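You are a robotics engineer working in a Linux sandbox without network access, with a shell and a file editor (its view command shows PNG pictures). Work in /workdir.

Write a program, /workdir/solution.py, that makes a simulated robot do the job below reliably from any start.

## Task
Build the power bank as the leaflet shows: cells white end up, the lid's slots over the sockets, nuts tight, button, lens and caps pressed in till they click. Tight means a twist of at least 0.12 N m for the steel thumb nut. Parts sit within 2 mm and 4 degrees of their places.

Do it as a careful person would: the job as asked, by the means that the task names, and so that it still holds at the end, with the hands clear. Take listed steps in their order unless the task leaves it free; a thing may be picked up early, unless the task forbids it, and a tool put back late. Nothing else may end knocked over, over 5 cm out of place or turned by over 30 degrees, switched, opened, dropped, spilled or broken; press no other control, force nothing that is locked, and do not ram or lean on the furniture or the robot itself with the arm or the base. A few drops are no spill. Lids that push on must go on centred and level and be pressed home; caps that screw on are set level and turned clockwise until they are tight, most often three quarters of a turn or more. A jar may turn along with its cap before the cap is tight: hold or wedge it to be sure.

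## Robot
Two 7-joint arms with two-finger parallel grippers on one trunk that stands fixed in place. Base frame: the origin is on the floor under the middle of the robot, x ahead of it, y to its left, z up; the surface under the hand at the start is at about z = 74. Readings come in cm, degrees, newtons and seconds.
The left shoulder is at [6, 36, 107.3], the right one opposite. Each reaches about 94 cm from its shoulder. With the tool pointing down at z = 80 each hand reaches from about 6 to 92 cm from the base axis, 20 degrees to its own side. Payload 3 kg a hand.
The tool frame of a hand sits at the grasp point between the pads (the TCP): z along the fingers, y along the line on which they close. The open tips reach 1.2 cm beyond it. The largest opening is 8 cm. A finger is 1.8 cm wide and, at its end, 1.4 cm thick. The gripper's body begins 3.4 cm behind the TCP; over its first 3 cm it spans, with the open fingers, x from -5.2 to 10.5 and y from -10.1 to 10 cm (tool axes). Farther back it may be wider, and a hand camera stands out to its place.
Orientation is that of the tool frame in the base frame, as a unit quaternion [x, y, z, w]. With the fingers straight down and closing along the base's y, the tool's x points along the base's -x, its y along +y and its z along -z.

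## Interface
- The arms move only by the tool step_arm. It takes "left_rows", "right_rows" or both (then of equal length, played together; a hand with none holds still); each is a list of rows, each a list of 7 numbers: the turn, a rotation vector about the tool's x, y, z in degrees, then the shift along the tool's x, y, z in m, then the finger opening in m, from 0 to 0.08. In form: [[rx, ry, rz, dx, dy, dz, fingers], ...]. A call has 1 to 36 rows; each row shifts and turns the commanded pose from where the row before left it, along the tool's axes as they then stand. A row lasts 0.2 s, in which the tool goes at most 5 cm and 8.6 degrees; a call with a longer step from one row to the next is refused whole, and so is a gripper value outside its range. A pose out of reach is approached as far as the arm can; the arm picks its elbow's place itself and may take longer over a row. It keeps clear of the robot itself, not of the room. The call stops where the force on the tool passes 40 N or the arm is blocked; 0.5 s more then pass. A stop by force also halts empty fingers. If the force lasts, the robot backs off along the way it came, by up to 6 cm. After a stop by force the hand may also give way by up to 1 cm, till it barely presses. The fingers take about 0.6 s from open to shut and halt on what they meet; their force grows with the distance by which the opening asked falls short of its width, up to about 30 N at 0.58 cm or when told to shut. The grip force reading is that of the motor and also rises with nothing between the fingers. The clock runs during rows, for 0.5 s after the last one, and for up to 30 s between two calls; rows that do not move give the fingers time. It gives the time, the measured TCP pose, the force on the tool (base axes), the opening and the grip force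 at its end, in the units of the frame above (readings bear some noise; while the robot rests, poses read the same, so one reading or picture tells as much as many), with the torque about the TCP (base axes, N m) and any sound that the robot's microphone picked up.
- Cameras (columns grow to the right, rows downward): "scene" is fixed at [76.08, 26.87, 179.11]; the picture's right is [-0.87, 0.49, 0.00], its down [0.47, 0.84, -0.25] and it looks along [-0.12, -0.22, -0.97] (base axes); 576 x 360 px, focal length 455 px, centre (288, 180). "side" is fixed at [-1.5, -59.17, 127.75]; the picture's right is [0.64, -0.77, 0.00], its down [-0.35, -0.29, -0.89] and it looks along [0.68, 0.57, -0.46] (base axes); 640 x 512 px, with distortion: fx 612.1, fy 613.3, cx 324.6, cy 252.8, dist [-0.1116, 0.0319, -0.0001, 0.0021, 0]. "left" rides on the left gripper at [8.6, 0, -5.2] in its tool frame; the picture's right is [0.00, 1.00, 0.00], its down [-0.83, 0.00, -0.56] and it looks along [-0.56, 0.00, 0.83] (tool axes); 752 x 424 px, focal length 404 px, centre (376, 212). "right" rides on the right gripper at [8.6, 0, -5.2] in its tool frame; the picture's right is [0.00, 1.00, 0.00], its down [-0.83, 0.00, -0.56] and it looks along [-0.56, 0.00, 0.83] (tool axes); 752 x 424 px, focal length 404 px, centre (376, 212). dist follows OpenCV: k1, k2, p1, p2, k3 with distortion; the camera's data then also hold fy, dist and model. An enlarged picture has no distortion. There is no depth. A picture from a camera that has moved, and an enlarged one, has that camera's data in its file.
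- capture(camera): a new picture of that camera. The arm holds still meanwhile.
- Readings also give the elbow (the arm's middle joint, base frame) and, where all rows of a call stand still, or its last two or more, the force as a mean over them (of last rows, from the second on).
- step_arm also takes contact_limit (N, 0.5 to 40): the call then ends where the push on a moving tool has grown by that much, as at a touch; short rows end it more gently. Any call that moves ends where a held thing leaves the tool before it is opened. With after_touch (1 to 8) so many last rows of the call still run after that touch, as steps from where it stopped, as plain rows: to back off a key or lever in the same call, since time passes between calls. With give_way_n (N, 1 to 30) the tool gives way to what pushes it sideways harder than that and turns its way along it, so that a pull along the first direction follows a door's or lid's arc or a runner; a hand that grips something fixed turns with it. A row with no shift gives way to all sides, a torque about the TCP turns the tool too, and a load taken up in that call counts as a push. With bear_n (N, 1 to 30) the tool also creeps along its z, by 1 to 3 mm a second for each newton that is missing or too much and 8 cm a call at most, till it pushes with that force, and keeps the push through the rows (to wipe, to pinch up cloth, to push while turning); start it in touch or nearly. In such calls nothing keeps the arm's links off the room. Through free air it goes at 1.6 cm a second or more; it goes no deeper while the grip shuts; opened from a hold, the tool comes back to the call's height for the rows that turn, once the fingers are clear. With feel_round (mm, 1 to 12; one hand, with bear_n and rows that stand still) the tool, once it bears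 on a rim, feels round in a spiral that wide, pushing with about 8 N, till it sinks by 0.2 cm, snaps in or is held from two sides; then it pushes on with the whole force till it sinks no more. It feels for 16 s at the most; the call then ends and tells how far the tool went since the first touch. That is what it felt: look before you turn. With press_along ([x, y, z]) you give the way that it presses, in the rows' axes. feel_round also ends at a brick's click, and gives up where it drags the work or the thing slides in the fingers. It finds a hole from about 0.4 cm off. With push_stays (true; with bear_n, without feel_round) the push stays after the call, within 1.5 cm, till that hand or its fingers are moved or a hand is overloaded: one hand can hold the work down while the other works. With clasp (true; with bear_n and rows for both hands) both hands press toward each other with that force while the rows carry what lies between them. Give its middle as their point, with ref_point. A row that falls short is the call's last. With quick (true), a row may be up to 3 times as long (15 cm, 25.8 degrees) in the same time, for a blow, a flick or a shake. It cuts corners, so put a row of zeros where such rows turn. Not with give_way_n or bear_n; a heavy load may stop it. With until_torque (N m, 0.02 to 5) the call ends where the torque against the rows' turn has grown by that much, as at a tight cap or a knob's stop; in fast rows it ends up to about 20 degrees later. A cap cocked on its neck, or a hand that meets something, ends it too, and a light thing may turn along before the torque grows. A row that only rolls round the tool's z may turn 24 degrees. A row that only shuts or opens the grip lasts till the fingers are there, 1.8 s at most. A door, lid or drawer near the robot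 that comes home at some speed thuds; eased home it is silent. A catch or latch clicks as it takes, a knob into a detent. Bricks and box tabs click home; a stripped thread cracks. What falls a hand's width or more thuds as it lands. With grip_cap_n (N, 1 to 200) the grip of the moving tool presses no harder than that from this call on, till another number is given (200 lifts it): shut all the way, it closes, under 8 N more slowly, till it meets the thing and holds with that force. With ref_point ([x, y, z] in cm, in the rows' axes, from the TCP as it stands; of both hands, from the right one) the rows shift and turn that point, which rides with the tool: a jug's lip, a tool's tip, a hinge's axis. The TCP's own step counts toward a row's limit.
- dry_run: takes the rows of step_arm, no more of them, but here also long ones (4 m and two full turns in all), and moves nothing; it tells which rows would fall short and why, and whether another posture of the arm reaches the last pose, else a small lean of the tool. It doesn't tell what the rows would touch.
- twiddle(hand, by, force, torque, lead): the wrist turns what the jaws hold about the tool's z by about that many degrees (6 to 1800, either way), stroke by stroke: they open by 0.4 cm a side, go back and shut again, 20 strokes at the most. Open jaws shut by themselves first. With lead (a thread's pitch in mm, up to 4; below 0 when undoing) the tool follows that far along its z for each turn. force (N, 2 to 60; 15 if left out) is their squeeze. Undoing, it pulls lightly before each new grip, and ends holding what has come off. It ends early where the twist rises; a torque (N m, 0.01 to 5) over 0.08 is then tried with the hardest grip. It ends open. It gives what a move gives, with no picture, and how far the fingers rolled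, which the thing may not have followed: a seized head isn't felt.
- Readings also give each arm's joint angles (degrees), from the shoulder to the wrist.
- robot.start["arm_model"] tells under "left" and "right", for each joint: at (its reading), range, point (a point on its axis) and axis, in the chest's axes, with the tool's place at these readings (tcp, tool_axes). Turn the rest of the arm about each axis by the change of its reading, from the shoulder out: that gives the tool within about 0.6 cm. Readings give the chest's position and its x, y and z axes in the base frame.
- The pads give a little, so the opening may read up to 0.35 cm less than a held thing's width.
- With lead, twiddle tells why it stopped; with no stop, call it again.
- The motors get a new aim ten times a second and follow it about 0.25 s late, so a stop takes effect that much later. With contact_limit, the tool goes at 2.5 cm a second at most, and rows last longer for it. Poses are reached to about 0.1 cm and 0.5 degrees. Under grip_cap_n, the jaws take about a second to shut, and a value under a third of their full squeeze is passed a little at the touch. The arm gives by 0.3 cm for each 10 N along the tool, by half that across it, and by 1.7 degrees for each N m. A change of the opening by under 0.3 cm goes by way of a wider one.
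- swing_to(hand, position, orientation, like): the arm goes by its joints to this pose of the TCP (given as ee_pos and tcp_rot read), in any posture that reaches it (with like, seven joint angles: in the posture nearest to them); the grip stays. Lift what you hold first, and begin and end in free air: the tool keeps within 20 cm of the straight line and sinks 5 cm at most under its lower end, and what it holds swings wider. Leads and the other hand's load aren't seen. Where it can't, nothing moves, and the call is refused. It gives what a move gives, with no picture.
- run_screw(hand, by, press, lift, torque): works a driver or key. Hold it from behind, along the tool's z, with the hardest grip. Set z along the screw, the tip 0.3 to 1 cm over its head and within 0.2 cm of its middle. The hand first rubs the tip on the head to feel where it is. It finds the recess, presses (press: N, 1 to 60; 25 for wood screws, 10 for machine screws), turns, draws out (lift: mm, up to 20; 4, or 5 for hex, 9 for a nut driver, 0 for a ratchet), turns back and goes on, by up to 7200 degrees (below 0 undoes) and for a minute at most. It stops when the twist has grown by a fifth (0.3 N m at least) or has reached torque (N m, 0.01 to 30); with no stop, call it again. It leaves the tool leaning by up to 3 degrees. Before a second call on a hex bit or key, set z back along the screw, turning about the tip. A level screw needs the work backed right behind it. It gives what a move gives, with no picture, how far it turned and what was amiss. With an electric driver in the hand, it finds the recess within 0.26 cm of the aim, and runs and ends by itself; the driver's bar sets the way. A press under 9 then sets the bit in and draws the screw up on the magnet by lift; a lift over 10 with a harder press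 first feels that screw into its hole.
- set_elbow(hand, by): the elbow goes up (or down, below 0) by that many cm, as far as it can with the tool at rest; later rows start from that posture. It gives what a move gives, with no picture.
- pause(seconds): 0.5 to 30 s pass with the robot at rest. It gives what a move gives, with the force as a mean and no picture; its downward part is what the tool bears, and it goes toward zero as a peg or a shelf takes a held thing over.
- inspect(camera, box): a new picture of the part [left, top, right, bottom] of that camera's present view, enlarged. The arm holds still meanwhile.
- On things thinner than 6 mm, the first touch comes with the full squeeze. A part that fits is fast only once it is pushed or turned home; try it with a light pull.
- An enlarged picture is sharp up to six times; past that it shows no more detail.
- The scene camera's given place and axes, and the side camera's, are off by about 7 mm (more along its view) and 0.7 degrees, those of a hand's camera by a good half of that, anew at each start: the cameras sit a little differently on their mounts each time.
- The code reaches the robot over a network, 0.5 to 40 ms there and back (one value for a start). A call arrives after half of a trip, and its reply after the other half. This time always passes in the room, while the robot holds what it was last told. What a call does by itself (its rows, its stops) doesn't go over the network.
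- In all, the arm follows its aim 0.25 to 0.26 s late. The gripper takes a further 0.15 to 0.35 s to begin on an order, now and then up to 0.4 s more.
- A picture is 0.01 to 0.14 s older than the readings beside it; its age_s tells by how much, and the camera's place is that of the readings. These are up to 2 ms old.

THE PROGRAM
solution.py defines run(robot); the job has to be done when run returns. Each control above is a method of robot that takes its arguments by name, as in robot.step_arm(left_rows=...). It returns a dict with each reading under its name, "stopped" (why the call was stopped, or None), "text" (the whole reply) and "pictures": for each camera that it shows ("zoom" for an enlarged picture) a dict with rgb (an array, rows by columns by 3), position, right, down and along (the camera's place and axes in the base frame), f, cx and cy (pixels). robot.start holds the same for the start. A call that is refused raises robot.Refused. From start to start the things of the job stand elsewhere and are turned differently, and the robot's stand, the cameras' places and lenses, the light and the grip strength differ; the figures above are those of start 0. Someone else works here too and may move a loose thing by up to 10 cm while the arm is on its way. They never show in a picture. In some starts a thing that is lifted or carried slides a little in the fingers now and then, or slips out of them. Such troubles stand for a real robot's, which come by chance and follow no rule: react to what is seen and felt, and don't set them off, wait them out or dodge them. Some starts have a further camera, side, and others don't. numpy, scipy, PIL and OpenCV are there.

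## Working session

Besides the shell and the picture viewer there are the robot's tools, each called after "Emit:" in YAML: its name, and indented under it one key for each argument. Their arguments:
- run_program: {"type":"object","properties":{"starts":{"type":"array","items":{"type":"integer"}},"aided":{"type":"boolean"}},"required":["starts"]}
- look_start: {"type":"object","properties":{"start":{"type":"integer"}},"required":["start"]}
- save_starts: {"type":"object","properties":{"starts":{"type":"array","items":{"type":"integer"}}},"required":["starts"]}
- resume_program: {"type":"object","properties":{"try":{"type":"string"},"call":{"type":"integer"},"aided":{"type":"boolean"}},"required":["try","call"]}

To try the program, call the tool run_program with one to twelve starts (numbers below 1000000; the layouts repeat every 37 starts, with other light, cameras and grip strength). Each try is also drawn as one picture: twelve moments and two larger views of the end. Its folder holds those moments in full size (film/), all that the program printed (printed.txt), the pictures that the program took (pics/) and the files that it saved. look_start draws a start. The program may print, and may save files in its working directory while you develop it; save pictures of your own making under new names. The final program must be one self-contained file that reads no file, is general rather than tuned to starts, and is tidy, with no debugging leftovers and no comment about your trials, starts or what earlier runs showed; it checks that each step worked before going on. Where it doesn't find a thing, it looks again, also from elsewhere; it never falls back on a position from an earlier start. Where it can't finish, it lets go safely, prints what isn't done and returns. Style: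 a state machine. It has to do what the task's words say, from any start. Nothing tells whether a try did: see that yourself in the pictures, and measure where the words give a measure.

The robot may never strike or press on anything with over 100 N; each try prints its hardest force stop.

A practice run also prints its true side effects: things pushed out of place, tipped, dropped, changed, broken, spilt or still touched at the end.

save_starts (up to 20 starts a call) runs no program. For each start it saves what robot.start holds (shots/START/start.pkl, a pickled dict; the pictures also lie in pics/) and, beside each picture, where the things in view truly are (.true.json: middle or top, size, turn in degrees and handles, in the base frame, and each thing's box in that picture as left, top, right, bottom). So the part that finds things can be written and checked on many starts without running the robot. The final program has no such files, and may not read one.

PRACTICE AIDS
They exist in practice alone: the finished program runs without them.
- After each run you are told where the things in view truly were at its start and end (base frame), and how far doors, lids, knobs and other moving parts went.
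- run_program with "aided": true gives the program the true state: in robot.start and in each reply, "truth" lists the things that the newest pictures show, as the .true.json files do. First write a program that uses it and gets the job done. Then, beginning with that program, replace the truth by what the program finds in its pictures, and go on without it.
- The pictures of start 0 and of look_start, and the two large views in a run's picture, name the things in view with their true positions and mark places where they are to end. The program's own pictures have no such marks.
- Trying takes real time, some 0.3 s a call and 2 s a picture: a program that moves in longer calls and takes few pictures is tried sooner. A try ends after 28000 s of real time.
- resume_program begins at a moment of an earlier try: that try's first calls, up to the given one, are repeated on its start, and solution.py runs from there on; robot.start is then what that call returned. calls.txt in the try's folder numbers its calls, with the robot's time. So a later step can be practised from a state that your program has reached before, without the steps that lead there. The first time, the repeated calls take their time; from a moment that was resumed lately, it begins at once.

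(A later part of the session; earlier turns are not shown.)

```bash
cd /workdir; cat src/k_job.py
```

```text
# ----------------------------------------------------------------------------------------------
# The job, as a state machine: each state is a method that returns the next one
# ----------------------------------------------------------------------------------------------

MAX_SETBACKS, MAX_MOVES = 7, 24         # for one step of the leaflet
TOUCH, GRIP = 4.0, 25.0                 # N
TIGHT, FIRM = 0.14, 0.22                # N m: the twist that a nut must take, and the one tried on top of it
NUDGES = [(0, 0), (0, 0), (0, 0.09), (0, -0.09), (0.09, 0), (-0.09, 0), (0.12, 0.12), (-0.12, -0.12)]


class Job(Workplace):
    def __init__(self, robot):
        super().__init__(robot)
        self.steps = list(STEPS)
        self.pictures = []
        self.move = None            # the one being made
        self.last_hold = None       # the kind's hold that was last taken; it grows dearer if it leads nowhere
        self.tally = Counter()      # of setbacks, moves and tries in the present step
        self.trouble = None
        self.flaws = []
        self.datum = None           # the pose in which the step's place is given: the base's, or as the lid has settled

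    @property
    def step(self):
        return self.steps[0]

    @property
    def place(self):
        return self.datum @ shift(*self.step.place)

    def run(self):
        state = self.survey
        while state:
            try:
                state = state()
            except Rethink:
                state = self.plan if state in (self.pick, self.hand_over, self.put_down, self.drag, self.carry) else state
            except (Setback, self.rig.robot.Refused) as trouble:
                self.trouble = trouble
                self.tally["setbacks"] += 1
                state = self.recover if self.tally["setbacks"] <= MAX_SETBACKS + 3 else self.report

    # Looking

    def survey(self):
        for hand in self.rig.hands if self.bench else []:
            self.park(hand)
        self.pictures = self.photograph_table()
        return self.take_stock if self.bench else self.calibrate

    def calibrate(self):
        views = [wide for _, wide, _ in self.pictures]
        rough = find_furniture(views, views, BASE, range(-180, 0, 10))
        if rough is None:
            raise Setback("the base is not to be seen")
        bases = [self.calibrate_camera(hand, rough) for hand in self.rig.hands]
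        if any(base is None for base in bases) or distance(bases[0][:3, 3], bases[1][:3, 3]) > 0.2:
            raise Setback("the cameras don't agree on the base")
        self.datum = bases[0] @ twist(untwist(inverse(bases[0]) @ bases[1]) / 2)
        self.bench = Bench(self.datum)
        for hand, wide, quarters in self.pictures:
            for view in (wide, *quarters):
                view.set_mount(hand.mount)
        return self.take_stock

    def take_stock(self):
        fallen_in = [Part(step.kind, raised(self.place, 0.7 * step.stand * step.kind.small))
                     for step in self.steps[:1] if self.tally["setbacks"]]
        self.bench.take_stock([wide for _, wide, _ in self.pictures], [v for *_, views in self.pictures for v in views], fallen_in)
        self.pictures = []
        return self.choose

    def choose(self):
        if not self.steps:
            return self.finish
        if self.bench.suspect():
            return self.examine
        if self.looks["survey"] < 3 and any(map(self.bench.missing, KINDS)):
            return self.survey
        wanted = [part for part in self.bench.loose if part.kind is self.step.kind]
        if not wanted:
            raise Setback(f"no {self.step.kind.name} is to be seen")
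        for part in wanted:
            if part.sits_at(self.place) and not part.kind.small:        # it has fallen into its place
                self.bench.loose.remove(part)
                return self.tick_off(part)
            if part.sits_at(self.place, self.step.entry, 12) and part.kind.small and self.tally["returns"] < 2:
                self.bench.loose.remove(part)
                return self.go_back
        return self.plan

    def examine(self):
        """Has a close look at something that may be a part."""
        suspect = best = self.bench.suspect()
        views = []
        for _ in range(2):
            if more := self.close_views(best, suspect):
                views += more
                best = self.bench.identify(views, suspect)
                best.sure = best.score > 0.6 - 0.02 * self.tally["setbacks"] and colour_match(views, best, self.bench.things(but=suspect)) > 0.3
            if not 0.35 < best.score < 0.8:
                break
        self.bench.replace(suspect, best if best.sure else None)
        return self.choose

    def plan(self):
        self.tally["moves"] += 1
        if self.tally["moves"] > MAX_MOVES:
            self.trouble = Setback(f"the {self.step.kind.name} doesn't get to its place")
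            return self.give_up
        route = next_route(self.rig, self.bench, self.steps, self.datum, self.held)
        if not route:
            self.trouble = Setback(f"there is no way to get the {self.step.kind.name} to its place")
            if self.held:
                return self.let_go
            raise self.trouble
        self.move = route[0]
        return getattr(self, self.move.name)

    # Getting hold of a part

    def hover(self):
        """Goes over the move's part and has a last look at it. Returns the tool pose to go down to."""
        move = self.move
        hand, part = move.hand, move.part
        self.park(self.rig.other(hand))
        self.travel(hand, hover_over(move.tool), move.tool, opening=max(move.opening, 3.0))
        views, screens = [hand.zoom(part.skin, 0.8)], self.bench.things(but=part)
        seen = fit_part(views, part.kind, part.pose, 0.25, screens)
        for guess in sweep(views, part.kind.shape, [part.pose], 1.0, 0.08, 2) if seen.score < 0.65 else []:
            shifted = fit_part(views, part.kind, guess, 0.15, screens)
            seen = shifted if shifted.score > seen.score + 0.15 else seen
        if part.kind is not CHARGER:        # it shows only its edge from here
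            seen = right_way_round(views, seen, screens)
        if seen.score < 0.42:
            self.bench.loose.remove(part)
            raise Setback(f"the {part.kind.name} is not where it was seen")
        if turn_between(seen.pose, part.pose) > 60 or distance(seen.middle, part.middle) > 0.35:
            part.pose = seen.pose
            raise Rethink(f"the {part.kind.name} lies otherwise than it was thought to")
        if part.kind.symmetry == ROUND and abs(part.pose[2, 2]) > 0.99:
            seen.pose = placed(part.pose, seen.pose[:3, 3])
        tool, part.pose = seen.pose @ inverse(part.pose) @ move.tool, seen.pose
        hand.opening = move.opening
        hand.settle(hover_over(tool), within=0.12)
        return tool

    def pick(self):
        hand, part = self.move.hand, self.move.part
        tool = self.hover()
        self.bench.loose.remove(part)
        thin = part.kind in (CHARGER, SOCKET_BOARD) and part.middle[2] < self.bench.levels(part.foot, 0)[0] + 0.7
        touched = (hand.move(raised(tool, 0.5), pace=0.5, rest=0, contact_limit=TOUCH)
                   or hand.settle(raised(tool, -0.3 * thin), pace=0.2 - 0.1 * thin, within=0.07, contact_limit=TOUCH - 2 * thin))
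        if touched and hand.pose[2, 3] > tool[2, 3] + 0.25:
            raise Setback(f"the {hand.name} hand met something on its way down to the {part.kind.name}")
        self.take(hand, part, self.move.result.hold)
        gripped, load = hand.aim, hand.load
        stopped = hand.move(raised(gripped, 1.2), pace=0.4, rest=0)
        if hand.load > max(load, 0) + TOUCH and not stopped:
            hand.move(gripped, pace=0.3, contact_limit=3 * TOUCH)
            self.release(self.move.opening)
            stopped = "it is fast to something"
        if stopped := stopped or hand.move(hover_over(tool), pace=2, rest=0):
            raise Setback(f"the {part.kind.name} didn't come along: {stopped}")
        return self.plan

    def take(self, hand, part, hold):
        """Shuts the fingers on a part and takes note of the hold."""
        opening = hand.opening
        hand.grip(GRIP)
        for _ in range(2 * part.kind.small * (not hold.rough)):
            if hand.width > hold.width + 0.25:      # the fingers have caught the head along with the neck
                hand.move(opening=opening, rest=3)
                hand.move(shift(*-0.12 * part.pose[:3, 2]) @ hand.aim, rest=2)
                hand.grip(GRIP)
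        if not (0.2 if hold.rough else hold.width - 0.35) < hand.width < hold.width + 0.25:
            hand.move(opening=opening, rest=3)
            self.move.hold.cost += 1.5
            raise Setback(f"the {hand.name} hand didn't get hold of the {part.kind.name}")
        grip = inverse(part.pose) @ hand.pose
        meant = min((t @ hold.grip for t in part.kind.turns), key=lambda meant: turn_between(meant, grip))
        off = untwist(inverse(meant) @ grip)
        width = round(hand.width + 0.1, 1) if hold.rough else hold.width
        self.held = Held(hand, part.kind, replace(hold, grip=meant @ twist(off * [1, 0, 1, 0, 1, 0]), width=width))
        self.rig.drops, self.tally["measures"], self.last_hold = 0, 0, self.move.hold

    def measure(self):
        """Shows the held part to the other hand's camera."""
        hand, helper = self.held.hand, self.rig.other(self.held.hand)
        self.tally["measures"] += 1
        self.park(helper)
        self.travel(hand, pointing(MEETING_POINT + 4 * EZ, tipped(-90 * hand.side, 45), 20 * hand.side))
        self.travel(helper, helper.seeing(self.held.part.middle, 21, tipped(90 * hand.side, 42), 90 * hand.side), opening=MAX_OPENING)
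        measured = self.measure_hold(helper)
        self.park(helper)
        self.trouble = Setback(f"the {self.held.kind.name} is not to be made out in the fingers")
        return self.plan if measured else self.let_go

    def hand_over(self):
        move = self.move
        giver, taker, width = self.held.hand, move.hand, self.held.hold.width
        self.park(taker)
        self.travel(giver, move.part.pose @ self.held.hold.grip)
        self.travel(taker, move.tool @ shift(0, 0, -11), move.tool, opening=max(move.opening, 3.0))
        taker.move(move.tool @ shift(0, 0, -4), pace=2, rest=2)
        try:
            self.measure_hold(taker)
            part = self.held.part
            tool = part.pose @ inverse(move.part.pose) @ move.tool
            if distance(tool[:3, 3], move.tool[:3, 3]) < 1.5 and turn_between(tool, move.tool) < 8:
                taker.opening = move.opening
                taker.settle(tool @ shift(0, 0, -2.5), pace=1, within=0.15)
                touched = taker.settle(tool, pace=0.25, contact_limit=TOUCH - 1)
                if touched and apply(inverse(tool), taker.pose[:3, 3])[2] < -0.25:
                    raise Setback(f"the hands met before the {part.kind.name} was between the fingers")
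                self.take(taker, part, move.result.hold)
                giver.move(opening=width + 1.2, rest=3)
        finally:
            free = self.rig.other(self.held.hand)
            free.move(free.aim @ shift(0, 0, -1.5), pace=0.5, rest=0)
            free.move(free.aim @ shift(0, 0, -9), rest=0)
        self.park(free)
        return self.plan

    def put_down(self):
        move, held = self.move, self.held
        hand = move.hand
        self.park(self.rig.other(hand))
        self.travel(hand, raised(move.tool, 3), move.tool)
        if not self.still_held():
            raise Setback(f"the {held.kind.name} has left the {hand.name} hand")
        if self.tally["measures"] < 2 and not held.hold.rough and self.has_slid():
            return self.measure
        doubt = 1.8 if held.hold.rough else 0.6
        if not hand.move(raised(move.tool, doubt), pace=0.5, rest=0, contact_limit=TOUCH):
            hand.move(raised(move.tool, move.rise - 0.25), pace=0.1, contact_limit=TOUCH - 1.5)
        early = hand.pose[2, 3] > move.tool[2, 3] + doubt
        if self.rig.drops or (early and not self.bench.strangers):      # twice over, it is the part that hangs lower
            self.bench.strangers.append((Shape().block(0, 0, 0, 8, 8, 8), shift(*move.part.middle[:2], TABLE)))
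            raise Setback(f"the {held.kind.name} didn't get down to the table")
        move.part.sure &= not early
        move.part.pose = shift(*(hand.pose - move.tool)[:2, 3]) @ move.part.pose
        self.bench.loose.append(move.part)
        self.release(move.opening)
        return self.choose

    def release(self, opening, rise=4.0):
        hand, self.held = self.held.hand, None
        hand.move(opening=opening, rest=3)
        hand.move(raised(hand.aim, 1.0), pace=0.5, rest=0)
        hand.move(raised(hand.aim, rise - 1.0), pace=1.5, rest=2)

    def drag(self):
        move = self.move
        hand, part = move.hand, move.part
        tool = self.hover()
        self.bench.loose.remove(part)
        if not hand.move(raised(tool, 1.5), pace=0.5, rest=0, contact_limit=TOUCH):
            hand.move(raised(tool, -0.8), pace=0.15, contact_limit=TOUCH - 1)
        if hand.pose[2, 3] > tool[2, 3] + 0.6:
            raise Setback(f"the {hand.name} hand met something on its way down to the {part.kind.name}")
        hand.bear(6, shift(*move.slide) @ hand.aim, pace=0.4)
        hand.move(raised(hand.aim, 5), pace=1.5)
        leeway = (0.25 if part.kind.small else 0.15) * np.linalg.norm(move.slide)
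        self.bench.loose.append(Part(part.kind, shift(*0.85 * move.slide) @ part.pose, 1.0, leeway=leeway))
        return self.choose

    # Putting a part in its place

    def carry(self):
        """Takes the held part over its place."""
        move = self.move
        clear = max(table_relief(self.bench.things()).intrusion(move.part.skin, 0.5), self.step.entry, move.rise) + 1.2
        self.park(self.rig.other(move.hand))
        self.travel(move.hand, raised(move.tool, clear), raised(move.tool, move.rise))
        if self.tally["measures"] < 2 and self.has_slid():
            return self.measure
        return self.enter

    def enter(self):
        """Lowers the part into its place, and draws back a little to try anew where it meets a rim."""
        step, held, move = self.step, self.held, self.move
        hand, foot, start = held.hand, apply(inverse(held.hold.grip), (0, 0, 0)), held.hand.aim
        tool = shift(*self.datum[:3, :2] @ NUDGES[self.tally["entries"] % len(NUDGES)]) @ move.tool
        near, low = max(step.entry, move.rise) + 0.15, max(move.rise + 0.12, step.stand)

        def height():
            return hand.pose[2, 3] - tool[2, 3]

        self.rig.clicks = 0
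        if height() > near + 2:
            hand.settle(placed(tool, (*tool[:2, 3], start[2, 3])), foot, within=0.08)
        for _ in range(3):
            if hand.settle(raised(tool, near), foot, pace=0.5, contact_limit=TOUCH) and height() > near + 0.3:
                break
            touched = hand.move(raised(tool, move.rise or -0.25), pace=0.15 if near - move.rise < 3 else 0.3, contact_limit=TOUCH)
            if held.kind in PLUGS and low < height() < step.entry + 0.1 and self.still_held():
                hand.bear(9, rest=3, feel_round=2)
            if not self.still_held():
                raise Setback(f"the {held.kind.name} has left the {hand.name} hand")
            if not touched or height() < low:
                if held.kind is NUT:
                    return self.tighten
                self.release(move.opening)
                return self.press if held.kind in PLUGS else self.check
            near = height() + 0.25
            hand.move(raised(hand.aim, 0.25), pace=0.25, rest=0)
        self.tally["entries"] += 1
        hand.move(placed(hand.aim, (*hand.aim[:2, 3], start[2, 3])), pace=0.5, rest=0)
        if self.tally["entries"] % len(NUDGES) == 0:
            self.trouble = Setback(f"the {held.kind.name} doesn't go into its place")
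            return self.let_go
        return self.measure if self.tally["entries"] % 3 == 1 else self.plan

    def go_back(self):
        """Takes an empty hand to a nut or a plug that stands in its place, but is not fast."""
        self.tally["returns"] += 1
        planner = Planner(self.rig, self.bench.things(), self.step.kind, self.step, self.place)
        move = self.move = planner.plainest_seat
        if move is None:
            raise Setback(f"no hand gets to the {self.step.kind.name}'s place")
        self.park(self.rig.other(move.hand))
        self.travel(move.hand, raised(move.tool, 4.5), move.tool, opening=move.opening)
        self.rig.clicks = 0
        if self.step.kind in PLUGS:
            return self.press
        move.hand.settle(raised(move.tool, 0.5), pace=0.25, contact_limit=TOUCH)
        return self.tighten

    def in_place(self, views, target):
        """The part as the views show it about its place, free in height; None if it is not there."""
        screens = self.bench.fixed()
        pose = fit_pose(views, target.kind.shape, target.pose, [0.06, 0.06, 0.25, 1.5, 1.5, 1.5], 0.25, screens,
                        about=placed(self.datum, target.pose[:3, 3]))
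        seen = Part(target.kind, pose, support(views, target.kind.shape, pose, screens, 0.04))
        return seen if seen.score > 0.35 else None

    def tighten(self):
        """Runs the nut down its stud till it is tight."""
        hand, target = self.move.hand, self.move.part
        self.held, nut = None, raised(target.pose, 0.4)
        for bout in range(7):
            if hand.twiddle(1500 if bout else 700, TIGHT):
                self.tally["fast"] = hand.twiddle(60, FIRM) or hand.twiddle(60, TIGHT)
            if self.tally["fast"] or not (seen := self.in_place([hand.zoom(target.skin, 1.0)], Part(NUT, nut))):
                break
            nut = placed(nut, (*nut[:2, 3], seen.pose[2, 3]))
            hand.settle(pointing(nut[:3, 3] + (0.4 + FINGER_TIP) * EZ, -EZ, tool_yaw(hand.aim)), pace=0.2, contact_limit=TOUCH)
        hand.move(raised(hand.aim, 4), pace=1, rest=2)
        return self.check

    def press(self):
        """Presses a plug home with the shut fingertips."""
        hand, target = self.move.hand, self.move.part
        top = (*target.pose[:2, 3], target.skin[:, 2].max() + FINGER_TIP)
        tool = min((pointing(top, -EZ, yaw_of(self.datum) + yaw) for yaw in (0, 180)), key=lambda tool: abs(hand.roll(tool)))
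        tool = leaned_out(hand, tool) if hand.stretch(tool) > MAX_STRETCH - 1 else tool
        if not self.rig.clicks and self.in_place([hand.zoom(target.skin, 0.8)], target):
            hand.move(raised(tool, 3.5), rest=0)
            hand.grip(20)
            hand.settle(raised(tool, 0.9), pace=1, within=0.1)
            for force in (5, 14, 22, 30):
                if not self.rig.clicks and (force == 5 or hand.pose[2, 3] < tool[2, 3] + 0.5):
                    hand.move(raised(tool, -0.04 * force - 0.3), pace=0.08, contact_limit=force)
            self.tally["fast"] = hand.pose[2, 3] < tool[2, 3] + 0.12
            hand.move(raised(tool, 4), pace=1.5, rest=2, opening=4.0)
        self.tally["fast"] |= self.rig.clicks > 0
        return self.check

    def check(self):
        """Looks whether the part just put in is in its place. If not, it counts as loose again."""
        hand, target = self.move.hand, self.move.part
        seen = self.in_place([hand.zoom(target.skin, 0.8)], target)
        if not (seen and seen.sits_at(target.pose)):
            seen = self.in_place(self.close_views(target), target)
        if seen and (seen.sits_at(target.pose) or (target.kind in PLUGS and self.rig.clicks)):
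            if target.kind is NUT and not self.tally["fast"]:
                self.flaws.append("a nut is down, but the fingers slip on it before it is shown to be tight")
            if target.kind not in PLUGS or self.tally["fast"]:
                return self.tick_off(seen)
        self.tally["setbacks"] += 1
        self.trouble = Setback(f"the {target.kind.name} doesn't sit as it should")
        self.bench.loose.append(Part(target.kind, (seen or target).pose, 1.0, leeway=0.5))
        return self.choose if self.tally["setbacks"] <= MAX_SETBACKS else self.give_up

    def tick_off(self, part):
        """Counts the step as done with this part, and returns the next state."""
        self.bench.built.append(part if part.kind is LID else Part(part.kind, self.place))
        self.steps.pop(0)
        self.tally.clear()
        for hand in self.rig.hands:
            hand.barred.clear()
        return self.find_lid if self.steps and self.step.kind is BUTTON else self.choose

    def find_lid(self):
        """Measures where the nuts have fixed the lid, whose holes the plugs go by."""
        lid = next(part for part in self.bench.built if part.kind is LID)
        screens = [part.body for part in self.bench.built if part.kind is NUT]
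        for _ in range(3):
            views = self.close_views(lid)
            pose = fit_pose(views, LID.shape, lid.pose, [0.1, 0.1, 0.1, 0.1, 0.1, 1], 0.15, screens)
            if support(views, LID.shape, pose, screens) > 0.5:
                lid.pose, self.datum = pose, pose @ shift(0, 0, -LID_SEAT)
                break
        return self.choose

    # Setbacks, and the end

    def recover(self):
        if self.held and not self.still_held():
            self.held = None
        for hand in self.rig.hands:
            if hand.aim[2, 3] < CLEAR_HEIGHT + 2:
                hand.move(at_least(hand.aim, CLEAR_HEIGHT + 2), pace=2)
        if self.tally["setbacks"] > MAX_SETBACKS:
            return self.give_up
        return self.plan if self.held else self.survey

    def let_go(self):
        """Sets the held part down as it hangs, on a bare patch of the table."""
        hand, kind = self.held.hand, self.held.kind
        self.last_hold.cost += 2
        spot, _ = Planner(self.rig, self.bench.things(), kind).free_site
        self.park(self.rig.other(hand))
        upright = pointing((*spot, TABLE + 4 + kind.size), -EZ, hand.heading(spot) - 45 * hand.side)
        self.travel(hand, upright)
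        hand.move(placed(upright, (*spot, TABLE + FINGER_TIP - 0.2)), pace=0.3, contact_limit=TOUCH - 1)
        self.release(min(hand.width + 1.4, MAX_OPENING), 10)
        raise self.trouble

    def give_up(self):
        self.tally["setbacks"] = max(self.tally["setbacks"], MAX_SETBACKS)
        return self.let_go if self.held else self.finish

    def finish(self):
        for hand in self.rig.hands:
            self.park(hand)
        return self.report

    def report(self):
        if self.steps:
            left = Counter(step.kind.name for step in self.steps)
            print(f"Stopped because {self.trouble}. Not put in: {', '.join(f'{n} x {name}' for name, n in left.items())}.")
        for flaw in self.flaws:
            print(f"Not sure to be done: {flaw}.")
        if not self.steps and not self.flaws:
            print("The power bank is built.")


def run(robot):
    Job(robot).run()
```

```bash
cd /workdir; cat src/j_looking.py src/g_finding.py
```

```text
# ----------------------------------------------------------------------------------------------
# Moving about over the table, and looking at it
# ----------------------------------------------------------------------------------------------

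SURVEY_STOPS = [(47, 19, -29), (65, 17, -29), (83, 17, -28)]     # x, and y for the left and the right camera
SURVEY_SHIFTS = [(0, 0), (-4, 7), (5, -9), (-4, -6), (3, 12)]
CALIBRATION_VIEWS = [(175, 80, 27, 5), (90, 56, 27, 0), (0, 56, 28, 11), (0, 35, 32, 0), (-45, 56, 27, 0)]
SWING_SAG = 5.0
SLIDES = (0.0, 0.35, -0.35, 0.7, 1.05, 1.4, 1.75, 2.1)      # how far a part may have slid out of the fingers
SWIVELS = [shift(0.4), shift(-0.4), *(shift(0, 0, dz) @ turn(EY, sign * pitch)
                                      for pitch in (8, 17, 28, 42) for dz in (0, 0.5) for sign in (1, -1))]


class Setback(Exception):
    """Something didn't go as planned."""


class Rethink(Setback):
    """No harm is done, but the plan doesn't hold: an arm can't reach a pose, or a part lies otherwise than was thought."""


class Workplace:
    def __init__(self, robot):
        self.rig = Rig(robot)
        self.bench = None
        self.held = None
        self.headroom = 0.0         # grows when a hand meets something on its way
        self.looks = Counter()      # how often each sort of look was taken, so that the next is from elsewhere

    def crossing_height(self, hand, goal):
        """The height at which a hand, and what it holds, can cross over to the goal."""
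        relief = table_relief(self.bench.things() if self.bench else [])
        own, floor = finger_points(0.0, MAX_OPENING)[::5], CLEAR_HEIGHT
        if self.held and self.held.hand is hand:
            own, floor = np.vstack([own, apply(inverse(self.held.hold.grip), self.held.kind.shape.skin)]), LOW_HEIGHT
        start, end = (placed(pose, (*pose[:2, 3], floor)) for pose in (hand.aim, goal))
        return self.headroom + floor + max(relief.shortfall(np.vstack([body_points(hand, pose), apply(pose, own)]), floor)
                                           for pose in [start, *hand.line(start, end, pace=3, degrees=15)])

    def travel(self, hand, goal, *beyond, opening=None):
        """Takes a hand up, across and down to the goal, if it reaches that and the poses beyond."""
        pace = 3 if self.held and self.held.hand is hand else 4.8
        height, stopped = self.crossing_height(hand, goal), None
        start, end = (at_least(pose, height + SWING_SAG) for pose in (hand.aim, goal))
        if (via := hand.past_tangle([start, *hand.line(start, end)])) is not None:
            stopped = (start[2, 3] > hand.aim[2, 3] and hand.move(start, pace=pace, rest=0)) or hand.swing(via)
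        way = [at_least(hand.aim, height), at_least(goal, height), goal]
        if not stopped and not hand.can_go(*way, *beyond):
            last = [goal, *beyond][-1]
            trouble = Rethink if hand.reaches(last) else Setback
            hand.barred.append(last)
            raise trouble(f"the {hand.name} hand doesn't get to {last[:3, 3].round()}")
        if stopped := stopped or hand.move(*way, rest=2, pace=pace, opening=opening):
            self.headroom = min(self.headroom + 3 * ("force" in stopped), 9)
            raise Setback(f"the {hand.name} hand was stopped on its way: {stopped}")

    def park(self, hand):
        home = pointing((42, 48 * hand.side, 108))
        if distance(hand.aim[:3, 3], home[:3, 3]) > 1:
            self.travel(hand, home)

    def photograph_table(self):
        """Pictures of the whole table from above, as (hand, wide view, its four quarters enlarged)."""
        dx, dy = SURVEY_SHIFTS[self.looks["survey"] % len(SURVEY_SHIFTS)]
        self.looks["survey"] += 1
        pictures = []
        for x, *ys in SURVEY_STOPS:
            ways = {}
            for hand, y in zip(self.rig.hands, ys):
                hand.opening = MAX_OPENING
                goal = hand.seeing((x + dx, y + dy, TABLE), 46, tipped(0, 34.3), 180)
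                ways[hand] = hand.way(at_least(hand.aim, 110), goal) + [goal] * 2
            self.rig.play(ways)
            for hand in self.rig.hands:
                size = hand.picture_size
                corners = [size * (a, b) for a in (0, 0.44) for b in (0, 0.44)]
                pictures.append((hand, hand.picture(), [hand.picture(np.r_[c, c + 0.56 * size]) for c in corners]))
        return pictures

    def calibrate_camera(self, hand, base):
        """Finds a camera's true mount from views of the base. Returns the base's pose, or None if they don't agree."""
        def viewpoint(lean, azimuth, elevation, away, aside):
            yaw, target = -hand.side * azimuth, apply(base, (0, 0, 3)) + aside * hand.side * EY
            direction = leaning(tipped(hand.heading(target), lean))[:3, :3] @ tipped(yaw, 56 - elevation)
            return hand.seeing(target, away, direction, yaw)

        self.park(self.rig.other(hand))
        views, swerve = [], 20 * (self.looks[hand] % 3)
        self.looks[hand] += 1
        for azimuth, *rest in CALIBRATION_VIEWS:
            for lean, more in itertools.product((0, 12, 24), (0, 15, -15, 30, -30)):
                if hand.reaches(pose := viewpoint(lean, azimuth - swerve * np.sign(azimuth) + more, *rest)):
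                    with suppress(Rethink):
                        self.travel(hand, pose, opening=4)
                        views.append(hand.zoom(apply(base, BASE.skin), 1.0))
                        break
        if len(views) < 4:
            return None
        fingers = [(hand.picture(np.tile(hand.picture_size, 2) * (0.266, 0.533, 0.734, 1)), finger_edges(hand.width))]
        base, mount = rough_mount(views, BASE, base, hand.mount)
        base, mount = fit_mount(views, fingers, BASE, base, STANDING, mount, 0.2)
        if support(views, BASE, base) < 0.5:
            return None
        hand.mount = mount
        return base

    def viewpoints(self, part, things):
        """A free hand and two poses from which its camera sees a part well among these things, from different sides."""
        relief, options = table_relief(things), []
        offset = 11 * self.looks["close"] % 30
        self.looks["close"] += 1
        for hand, lean, yaw in itertools.product(self.rig.hands, (0, 15, 30), range(offset, 360, 30)):
            pose = at_least(hand.seeing(part.middle, 24 + 0.2 * lean, tipped(hand.heading(part.middle), lean), yaw), CLEAR_HEIGHT + 1.5)
            if hand.reaches(pose) and relief.intrusion(body_points(hand, pose), 2) < -2:
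                eye = (pose @ hand.mount)[:3, 3]
                cost = (part.hidden(eye, things) + 0.004 * abs(angle_between(eye - part.middle, EZ) - 36)
                        + 0.004 * abs(hand.stretch(pose) - 52) + 0.0005 * abs(hand.roll(pose))
                        + 0.001 * distance(pose[:3, 3], hand.aim[:3, 3]))
                options.append((cost, hand, pose, eye - part.middle))
        if not options:
            return None, []
        _, hand, first, sight = min(options, key=lambda option: option[0])
        second = min((option for option in options if option[1] is hand),
                     key=lambda option: option[0] + 0.02 * abs(angle_between(option[3], sight) - 47))[2]
        return hand, [first, second]

    def close_views(self, part, alias=None):
        """Two enlarged pictures of a part. `alias` stands for the same thing among the bench's loose parts."""
        hand, poses = self.viewpoints(part, self.bench.things(but=alias or part))
        views = []
        for pose in poses:
            self.park(self.rig.other(hand))
            self.travel(hand, pose, opening=MAX_OPENING)
            views.append(hand.zoom(part.skin, 1.2 + part.leeway))
            views[-1].balance(self.bench.things())
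        return views

    def still_held(self):
        """Whether the held part is in the fingers, as far as they can tell."""
        return not self.rig.drops and self.held.hand.width > 0.5 * self.held.hold.width - 0.15

    def fits_in_hand(self, *helpers):
        """Fits the held part where it is thought to be, then as it may have slid. Yields (support, pose)."""
        hand, part = self.held.hand, self.held.part
        if not self.still_held():
            raise Setback(f"the {part.kind.name} has left the {hand.name} hand")
        views = [camera.zoom(part.skin, 0.9) for camera in (hand, *helpers)]
        screens, pads = [(finger_solids(hand.width), hand.pose)], hand.pose @ shift(0, 0, 0.6)
        axis = self.held.hold.grip[2, :3] * math.copysign(1, self.held.hold.grip[2, 2])
        ways = [EZ, axis] if 0.5 < axis[2] < 0.99 else [EZ]
        changes = [shift(*slide * way) for slide in SLIDES for way in ways[:2 if slide else 1]] + SWIVELS
        guesses = [(pads @ change, [0.15, 0.04, 0.2, 2, 5, 2], 0.25) for change in changes]
        for moved, spread, reach in [(pads, [0.03, 0.03, 0.03, 0.7, 0.7, 0.7], 0.06), *guesses]:
            pose = fit_pose(views, part.kind.shape, moved @ inverse(pads) @ part.pose, spread, reach, screens, about=moved)
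            yield all_round_support(views, part.kind.shape, pose, screens), pose

    def has_slid(self):
        """Whether the hand's own camera shows the held part elsewhere than it is thought to be."""
        fits = self.fits_in_hand()
        as_thought, _ = next(fits)
        return as_thought < 0.4 or (as_thought < 0.78 and any(score > as_thought + 0.2 for score, _ in fits))

    def measure_hold(self, helper):
        """Measures with both hands' cameras how the held part sits in the fingers. Returns whether it could."""
        held, best = self.held, (0.45, None)
        for fit in itertools.islice(self.fits_in_hand(helper), 1, None):
            best = max(best, fit, key=lambda pair: pair[0])
            if best[0] > 0.85:
                break
        if best[1] is not None:
            grip = inverse(best[1]) @ held.hand.pose
            coaxial = np.linalg.norm(grip[:2, 3]) < 0.2 and angle_between(grip[:3, 2], -EZ) < 5
            held.hold = replace(held.hold, grip=grip, seats=held.hold.seats and (coaxial or held.kind is not NUT))
        return best[1] is not None
# ----------------------------------------------------------------------------------------------
# Finding things in pictures
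# ----------------------------------------------------------------------------------------------

BASE, TRAY, RACK, LEAFLET = base_shape(), tray_shape(), rack_shape(), leaflet_shape()
LEAST_MERIT = 0.2
STANDING = [1, 1, 0.02, 0.05, 0.05, 5]       # the spread of a pose that is free only on its level


def showing(views, shape, pose, screens=(), most=6):
    """The views that show most of a shape."""
    points = apply(pose, shape.points[::3])
    shares = [view.shows(points, screens=screens).mean() for view in views]
    return [views[k] for k in np.argsort(shares)[::-1][:most] if shares[k] > max(0.05, 0.3 * max(shares))]


def find_furniture(wide_views, views, shape, yaws, screens=(), last_seen=None):
    """The pose of a large thing that stands on the table, or None."""
    def fitted(guess):
        near = showing(views, shape, guess)
        pose = fit_pose(near, shape, guess, STANDING, 0.6, screens) if near else guess
        return (support(near, shape, pose, screens, 0.1) if near else 0.0), pose

    found = [(0.35, None)] + ([] if last_seen is None else [fitted(last_seen)])
    if found[-1][0] < 0.55:
        found += map(fitted, sweep(wide_views, shape, [flat(68, -5, TABLE, yaw) for yaw in yaws], (35, 52), 0.5, 5))
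    return max(found, key=lambda pair: pair[0])[1]


def top_of(things, points):
    """The height of the highest of the things over each point, or the table's."""
    tops = np.full(len(points), TABLE)
    for shape, pose in things:
        for normals, offsets in shape.solids:
            normals = normals @ pose[:3, :3].T
            room = offsets + normals @ pose[:3, 3] - points[:, :2] @ normals[:, :2].T
            heights = room / np.where(np.abs(normals[:, 2]) < 1e-6, 1e-6, normals[:, 2])
            up = normals[:, 2] > -1e-6
            top = heights[:, up].min(1)
            tops = np.where(top >= heights[:, ~up].max(1), np.maximum(tops, top), tops)
    return tops


def colour_match(views, part, screens=()):
    """How far the pictures have the part's colour at its place, and not all round it."""
    kind, points = part.kind, part.skin[::1 + len(part.kind.shape.skin) // 150]
    inside, around = [np.zeros(1)], [np.zeros(1)]
    for view in views:
        if (shown := view.shows(points, screens=screens)).any():
            middle, pixels = view.project(part.middle), view.project(points)
            inside.append(kind.likeness(view.colours(middle + 0.8 * (pixels[shown] - middle))[0]))
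            rim = cv2.convexHull(np.float32(pixels))[:, 0] - middle
            rim *= 1 + 0.7 * view.scale(part.middle) / np.linalg.norm(rim, axis=1, keepdims=True)
            around.append(kind.likeness(view.colours(middle + rim)[0]))
    spill = np.concatenate(around).mean() * (kind.likeness(TABLE_LAB) < 0.1)
    inside = np.sort(np.concatenate(inside))
    return max(float(inside[len(inside) // 2:].mean() - 1.5 * spill), 0.0)


def fit_part(views, kind, guess, reach_cm, screens, lean=0.0):
    """Fits a part that is free on its level, and may lean by about so many degrees."""
    pose = fit_pose(views, kind.shape, guess, [0.5, 0.5, 0.02 + 0.04 * lean, 0.1 + lean, 0.1 + lean, 10], reach_cm,
                    screens, about=shift(*apply(guess, kind.middle)))
    hits = edge_hits(views, kind.shape, pose, screens, 0.04)
    unscreened = sum(len(view.visible_edges(kind.shape, pose)[0]) for view in views)
    return Part(kind, pose, hits.sum() / max(len(hits), 0.65 * unscreened, 20), float((hits - 0.45).sum()))


def right_way_round(views, part, screens):
    """The part, turned over or round if its details show that it lies otherwise than its outline suggests."""
    def evidence(pose):
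        pose = fit_pose(views, part.kind.shape, pose, [0.05, 0.05, 0.05, 0.5, 0.5, 0.5], 0.1, screens)
        return (edge_hits(views, part.kind.shape, pose, screens, 0.05) - 0.45).sum(), pose

    best = (evidence(part.pose)[0] + 4, part.pose)
    part.pose = max([best, *(evidence(part.pose @ mistake) for mistake in part.kind.mistakes)], key=lambda pair: pair[0])[1]
    return part


def fit_resting(views, kind, point, radius, levels, screens, step, lean=0):
    """The way in which a part of this kind rests on one of the levels near a point, as far as the views bear it out."""
    turn_step = float(np.clip(math.degrees(4 * step / kind.size), 7.5, 20))
    guesses = (sweep(views, kind.shape, [kind.resting(rest, *point[:2], level, yaw) for level in levels
                                         for yaw in kind.yaws(rest, turn_step)], radius, step, 2) for rest in kind.rests)
    return max((fit_part(views, kind, guess, (1.3 + 0.15 * lean) * step, screens, lean) for guess in itertools.chain(*guesses)),
               key=lambda part: part.evidence)


def fit_anyhow(views, kind, point, radius, screens):
    """The same for a part that may be at any height and turned any way."""
    step, centre = 0.11 if kind.small else 0.27, shift(*kind.middle)
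    paints = [cv2.morphologyEx(np.float32(kind.likeness(view.colours())), cv2.MORPH_CLOSE,
                               np.ones((1 + 2 * round(step * view.scale(point)),) * 2)) for view in views]
    poses = [shift(*point) @ attitude @ inverse(centre) for attitude in kind.attitudes]
    jolts = [centre @ twist(sign * six) @ inverse(centre) for six in np.diag([1.5 * step] * 3 + [14] * 3) for sign in (1, -1)]
    best, guesses = Part(kind, poses[0], evidence=-math.inf), rummage(views, paints, kind.shape, poses, radius, step, 20)
    for _ in range(5):
        fit = max((fit_part(views, kind, guess, 1.5 * step, screens, 10) for guess in guesses), key=lambda part: part.evidence)
        if fit.evidence < best.evidence + 2:
            break
        best, guesses = fit, [fit.pose @ change for change in kind.mistakes + jolts]
    return best


def seeds(view, taken, kind, ground, relief):
    """Points where a picture has something unexplained of this kind's colour, as (worth, point)."""
    scale = view.f / (view.eye[2] - TABLE)
    likeness = kind.likeness(view.colours()) * ~taken[::2, ::2]
    if kind.small:
        edges = cv2.magnitude(*cv2.split(view.edge_field(1))[:2]) * ~taken
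        for shape, pose in ground:
            for pixel in np.round(view.project(apply(pose, shape.edges(apply(inverse(pose), view.eye))[0]))).astype(int).tolist():
                cv2.circle(edges, pixel, round(max(0.62 * shape.spacing, 0.15) * scale), 0, -1)
        likeness = likeness * cv2.GaussianBlur(cv2.pyrDown(edges), (0, 0), 0.12 * scale)
    likeness = cv2.GaussianBlur(np.float32(likeness), (0, 0), min(0.3 * kind.size, 0.6) * scale / 2)
    rows, columns = np.nonzero((likeness == cv2.dilate(likeness, np.ones((7, 7)))) & (likeness > 0.02))
    for pixel, worth in zip(2.0 * np.c_[columns, rows], likeness[rows, columns]):
        ray = view.on_level(pixel, TABLE + kind.middle[2] + np.arange(-0.01, 10, 0.1)[:, None])
        point = ray[relief.intrusion(ray[:, None], 0) + kind.middle[2] > 0][-1]
        if within_reach(point):
            yield worth, point


def within_reach(point):
    return math.hypot(point[0] - 6, abs(point[1]) - 36) < 92 and abs(point[1]) < 68 and point[0] > 34


def crowded(part, others, margin):
    """Whether a part's middle lies in one of the others, or within the margin of it."""
    return any(other.kind.shape.holds_any(apply(inverse(other.pose), part.middle[None]), margin) for other in others)


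def lookalikes(kind):
    return (NUT, LENS) if kind in (NUT, LENS) else (kind,)


class Bench:
    """What stands and lies on the table."""

    def __init__(self, base):
        self.base = base
        self.furniture = {}         # the pose of each large thing's shape
        self.built = []
        self.loose = []
        self.doubtful = []          # likenesses of parts that were passed over for better ones
        self.strangers = []         # what the hands have met since the last survey, as (shape, pose)

    def ground(self):
        """What parts may lie on."""
        return [(shape, pose) for shape, pose in self.furniture.items() if shape is not LEAFLET]

    def fixed(self):
        return [(BASE, self.base), *self.furniture.items(), *(part.body for part in self.built)]

    def things(self, but=None):
        return self.fixed() + self.strangers + [part.body for part in self.loose if part is not but]

    def missing(self, kind):
        return kind.count - sum(part.kind is kind for part in self.built + self.loose)

    def in_doubt(self, kind):
        return kind.count - sum(part.kind is kind for part in self.built + self.loose if part.sure or part in self.built)

    def levels(self, foot, radius):
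        """The heights of what a part with its foot near this point is likeliest to lie on."""
        around = foot + radius * np.array([[0, 0, 0], *(turn(EZ, angle)[:3, 0] for angle in range(0, 360, 30))])
        tops = np.unique(top_of([thing for thing in self.fixed() if thing[0] is not LEAFLET], around).round(2))
        return sorted(tops, key=lambda top: abs(top - foot[2]))[:2]

    def sunk(self, part):
        """Whether a part would reach into the table or the fixture."""
        low = part.skin[part.skin[:, 2] < TABLE + 1]
        return part.foot[2] < TABLE - 0.2 or BASE.holds_any(apply(inverse(self.base), low), -0.2)

    def homes(self):
        """The places that tray and rack hold ready, as (kind, pose)."""
        tray, rack = self.furniture.get(TRAY), self.furniture.get(RACK)
        homes = [] if rack is None else [(CELL, rack @ shift(x, y, 0.4)) for x, y in RACK_HOLES]
        if tray is not None:
            homes += [(CHARGER, tray @ shift(-7.5, 8.5, 0.4) @ turn(EX, lean)) for lean in (-3.3, 3.3)]
            homes += [(SOCKET_BOARD, tray @ shift(-7.5, 0, 2.16)), (LID, tray @ shift(6.5, 7, 2.16))]
        return homes

    def adopt(self, candidates):
        """Takes the best candidates that are still wanted and not in the place of another thing."""
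        for part in sorted(candidates, key=lambda part: (not part.sure, -part.score)):
            if part.score <= LEAST_MERIT or part.middle[2] < top_of(self.ground(), part.middle[None])[0] or crowded(part, self.built, 0):
                continue
            if self.missing(part.kind) > 0 and not crowded(part, self.loose, 0 if part.sure else 0.5):
                part.sure |= part.kind in (CELL, SLEEVE) and part.pose[2, 2] > 0.995 and part.score > 0.45
                self.loose.append(part)
            else:
                part.sure = False
                self.doubtful.append(part)

    def suspect(self):
        """The thing to have a close look at next, if there is one."""
        known, unsure = ([part for part in self.loose if part.sure == sure] for sure in (True, False))
        spare = [part for part in self.doubtful if any(map(self.missing, lookalikes(part.kind))) and not crowded(part, known, 0.5)]
        return max(unsure or spare, key=lambda part: part.score, default=None)

    def replace(self, suspect, part):
        """Takes note of what a close look has shown in a suspect's place: a part, or None."""
        def others(parts):
            return [other for other in parts if other.kind not in lookalikes(suspect.kind)
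                    or distance(other.middle, suspect.middle) > 0.8]

        parts, self.loose, self.doubtful = others(self.loose), [], others(self.doubtful)
        self.adopt(parts + ([part] if part else []))
        self.doubtful = [other for other in self.doubtful if other is not part]

    def rated(self, views, part):
        part.score *= math.sqrt(colour_match(views, part, self.things()))
        return part

    def confirmed(self, views, part):
        """The part as these views show it near the pose it is thought to have."""
        near = showing(views, part.kind.shape, part.pose, self.fixed(), 4)
        if not near:
            return Part(part.kind, part.pose)
        seen = fit_part(near, part.kind, part.pose, 0.25, self.fixed())
        seen = seen if part.kind is CHARGER else self.rated(near, seen)
        if part.sure and distance(seen.middle, part.middle) < 0.15:
            seen.pose, seen.sure = part.pose, True
        seen.sure |= part.kind in (SOCKET_BOARD, LID) and seen.score > 0.45
        return seen

    def take_stock(self, wide_views, views, likely=()):
        """Finds all that is on the table in the pictures of a survey. Some parts may be given as likely."""
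        furniture, known = self.furniture, [part for part in self.loose if part.sure]
        self.furniture, self.loose, self.doubtful, self.strangers = {}, [], [], []
        for shape, yaws in ((LEAFLET, np.arange(-125, -54, 2.5)), (TRAY, np.arange(-135, -44, 2.5)),
                            (RACK, np.arange(-180, 0, 6))):
            if (pose := find_furniture(wide_views, views, shape, yaws, self.fixed(), furniture.get(shape))) is not None:
                self.furniture[shape] = pose
        for view in wide_views + views:
            view.balance(self.fixed())
        for expected in (likely, known, [Part(kind, pose) for kind, pose in self.homes()]):
            seen = [self.confirmed(views, part) for part in expected if self.missing(part.kind)]
            self.adopt(part for part in seen if part.score > 1.75 * LEAST_MERIT)
        for group in ([SLEEVE, SOCKET_BOARD, CHARGER, LID], [CELL, BAR], [NUT, BUTTON, LENS, CAP]):
            self.adopt(self.candidates(views, wide_views if SLEEVE in group else views, list(filter(self.in_doubt, group))))

    def candidates(self, views, seed_views, kinds):
        """Fits parts of these kinds wherever the seed views have their colour. The best spots also count as doubtful."""
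        ground = [thing for thing in self.fixed() if thing[0] is not LEAFLET]
        relief, peaks = table_relief(ground), {kind: [] for kind in kinds}
        others = [thing for thing in self.things() if all(thing[0] is not shape or thing[1] is not pose for shape, pose in ground)]
        for view in seed_views if kinds else []:
            taken = view.cover(others, 0.15) | ~view.open
            for kind in kinds:
                alike = [part.body for part in self.built if kind.likeness(np.float32(part.kind.colour)) > 0.05]
                peaks[kind] += seeds(view, taken | view.cover(alike + [(BASE, self.base)] * (kind is CAP), 0.15), kind, ground, relief)
        for kind in kinds:
            tried, radius = [], 0.45 * kind.size + 0.2
            for worth, point in sorted(peaks[kind], key=lambda peak: -peak[0]):
                if len(tried) < self.in_doubt(kind) + 5 and all(distance(point[:2], other) > min(0.6 * kind.size, 3) for other in tried):
                    tried.append(point[:2])
                    foot = point - kind.middle[2] * EZ
                    upright, levels = kind.resting(UPRIGHT, *foot), self.levels(foot, radius)
                    self.doubtful += [Part(kind, upright, 0.1 * worth, leeway=0.5 + 0.15 * kind.size)] * (len(tried) <= 3)
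                    if near := showing(views, kind.shape, upright, self.fixed(), 4):
                        yield self.rated(near, fit_resting(near, kind, point, radius, levels, self.things(),
                                                           0.1 if kind.small else 0.25, 4 * (len(levels) > 1 and kind is BAR)))

    def identify(self, views, suspect):
        """The part that close views show best in about a suspect's place."""
        def best_of(parts):
            return max((Part(part.kind, part.pose) if self.sunk(part) else part for part in parts), key=lambda part: part.score)

        size, screens, kinds = suspect.kind.size, self.things(but=suspect), lookalikes(suspect.kind)
        levels = self.levels(suspect.foot, 0.45 * size + 0.2)
        best = best_of(fit_resting(views, kind, suspect.middle, 0.7 + 0.1 * size + suspect.leeway, levels, screens,
                                   0.05 if kind.small else 0.15) for kind in kinds)
        for fits in ([lambda: fit_part(views, suspect.kind, suspect.pose, 0.25, screens, 6)],
                     [partial(fit_anyhow, views, kind, suspect.middle, 1.9 + 0.15 * size, screens) for kind in kinds]):
            if best.score < 0.85:
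                askew = best_of(fit() for fit in fits)
                best = askew if askew.evidence >= best.evidence and askew.score > best.score + 0.08 else best
        return right_way_round(views, best, screens)
```

```bash
cd /workdir; export OMP_NUM_THREADS=1; dev/ev 050_start317 700 1365 | cut -c1-200 | head -90; cat src/c_models.py | sed -n 1,135p | grep -n -A14 "def bar_shape"
```

```text
 look#704 place nut score 0.98 moved [0.03 -0.01 -0.05 -0.18 0.07 0. ]
 route ('nut', '+z', ([84.46, -32.43, 76.04])) pickRt1y45o3.20^0.00c1.1 > carryRt0y60o3.20^0.00c0.4
 look#707 hover nut score 0.28 moved [0.05 -0.03 0. 0. 0. -0.01]
 look#707 hover nut score 0.94 moved [-0.01 -0.03 0.02 0. -0.02 -0.02]
 look#707 hover nut score 0.48 moved [0.01 -0.04 0. -0. -0. 0.02]
!! SETBACK the nut lies otherwise than it was thought to
 route ('nut', '+z', ([85.04, -32.5 , 76.06])) pickRt3y45o3.20^0.00c1.3 > carryRt0y60o3.20^0.00c0.4
 look#710 hover nut score 0.96 moved [-0.01 -0. -0. -0. -0.01 -0. ]
 route ('nut', '+z', ([78.99, -13.82, 84.28])) carryRt2y60o3.20^0.00c0.3
 look#721 hand nut score 0.99 moved [-0.02 -0.02 -0. 0.88 1.25 -0. ]
 look#727 place nut score 0.96 moved [0.03 -0.01 -0.12 -0.18 0.05 0. ]
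 look#730 place nut score 0.94 moved [0.03 0.01 -0.21 -0.22 0.02 0. ]
 look#736 place nut score 0.96 moved [0.04 -0.06 -0.04 -0.08 0.1 0. ]
 route ('button', '-z', ([61.7 , -43.15, 74.7 ])) pickRt0y45o2.09^0.00c0.0 > hand_overLt94y-1o2.50^0.00c6.4 > carryLt28y-45o2.70^0.00c2.1
 look#745 hover button score 0.97 moved [-0.05 -0.04 0. -0.01 -0. -0.02]
 route ('button', '-y~31', ([52. , -2. , 94.59])) hand_overLt94y-1o2.50^0.00c6.4 > carryLt28y-45o2.70^0.00c2.1
 look#765 two button score 0.86 moved [0.06 0.01 0.01 -0.52 0.01 1.67]
 as thought 0.86 True in tool [-0.05 0. 0.03 0.07 1.74 -0. ]
 route ('button', '+z', ([80.74, -8.74, 83.82])) carryLt28y-45o2.70^0.00c2.1
 look#783 hand button score 0.83 moved [-0. 0.01 0.03 0.1 0.29 -0.01]
 look#792 place button score 0.96 moved [0.03 0.01 0.04 -0.32 0.17 0. ]
 look#798 place button score 0.93 moved [0.02 0.03 0.02 0.56 0.41 0. ]
!! SETBACK the left hand was stopped on its way: the arm fell short
== #800 1370s recover button(16)
== #836 1384s take_stock button(16)
 stock butt+z@80.8,-8.7:0.44 cap+z@93.1,-48.4:0.97 cap+y@65.7,-11.5:0.73 lens+y@41.6,57.9:0.41 missing []
 look#845 examine button score 0.97 moved [0.01 -0.1 -0.11 -2.8 -0.68 -0.01]
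 look#857 examine lens score 0.00 moved None
 look#877 examine lens score 0.00 moved None
 look#897 examine lens score 0.00 moved None
 look#907 examine lens score 0.00 moved None
== #944 1505s take_stock button(16)
 stock butt+z@80.8,-8.8:0.53 cap+y@65.7,-11.5:0.93 cap+z@93.1,-48.4:0.91 lens+y~34@89.6,-47.6:0.28 missing []
 look#953 examine button score 0.95 moved [0.06 -0.02 -0.14 -2.29 -0.05 -0.01]
 look#965 examine lens score 0.00 moved None
 look#977 examine lens score 0.00 moved None
 look#983 examine lens score 0.00 moved None
 look#989 examine lens score 0.00 moved None
 look#995 examine lens score 0.00 moved None
 look#998 place button score 0.95 moved [-0.03 -0.03 -0.02 -0.04 0.26 0. ]
 #1004 1648s step R13 80.77,-8.79,11.60 err[0.07 -0.04 0.77] F[-2.6 -0.2 12.7] w0.02  cl14 heard: snap
 look#1006 place button score 0.96 moved [0.06 0.02 -0.23 -1.82 -0.56 -0. ]
!! SETBACK no lens is to be seen
== #1006 1649s recover lens(17)
== #1043 1666s take_stock lens(17)
 stock cap+z@93.1,-48.4:0.95 cap+y@65.7,-11.5:0.92 lens+y@41.0,55.3:0.59 missing []
 look#1065 examine lens score 0.00 moved None
 look#1079 examine lens score 0.00 moved None
 look#1085 examine lens score 0.00 moved None
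 look#1095 examine lens score 0.00 moved None
 look#1105 examine lens score 0.00 moved None
!! SETBACK no lens is to be seen
== #1105 1766s recover lens(17)
== #1142 1787s take_stock lens(17)
 stock cap+z@93.1,-48.4:0.96 cap+y@65.7,-11.5:0.95 lens+y@38.1,66.3:0.38 missing []
 look#1154 examine lens score 0.00 moved None
 look#1164 examine lens score 0.00 moved None
 look#1184 examine lens score 0.00 moved None
 look#1192 examine lens score 0.00 moved None
 look#1212 examine lens score 0.00 moved None
 look#1220 examine lens score 0.00 moved None
!! SETBACK no lens is to be seen
== #1220 1906s recover lens(17)
== #1257 1927s take_stock lens(17)
 stock cap+z@93.1,-48.4:0.97 cap+y@65.7,-11.5:0.84 lens+y@42.4,55.3:0.38 missing []
 look#1279 examine lens score 0.00 moved None
 look#1287 examine lens score 0.00 moved None
 look#1295 examine lens score 0.00 moved None
 look#1301 examine lens score 0.00 moved None
 look#1311 examine lens score 0.00 moved None
 look#1319 examine lens score 0.00 moved None
 look#1329 examine lens score 0.00 moved None
 look#1337 examine lens score 0.00 moved None
!! SETBACK no lens is to be seen
== #1337 2048s recover lens(17)
85:def bar_shape():
86-    shape = Shape(0.15).box(0, 0, 0, 0.86, 8.49, 2.2).rectangle(0, 0, 0.86, 7.6, 0.715)
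87-    for k in range(4):
88-        shape.circle((k - 1.5) * CELL_PITCH, 0, 0.86, 0.213)
89-    return shape
90-
91-
92-def socket_board_shape():
93-    shape = Shape(0.15).box(0, 0, 0, 0.15, 8.8, 5.0, corner=0.35)
94-    shape.box(0, 0, 0.15, 0.917, 3.0, 1.39).box(-1.3, 1.7, 0.15, 0.69, 0.8, 0.8)
95-    for s in (-1, 1):
96-        shape.circle(s * STUD_X, 0, 0.15, 0.287).box(s * 1.3, -1.7, 0.15, 0.907, 1.36, 0.596)
97-    return shape
98-
99-
```

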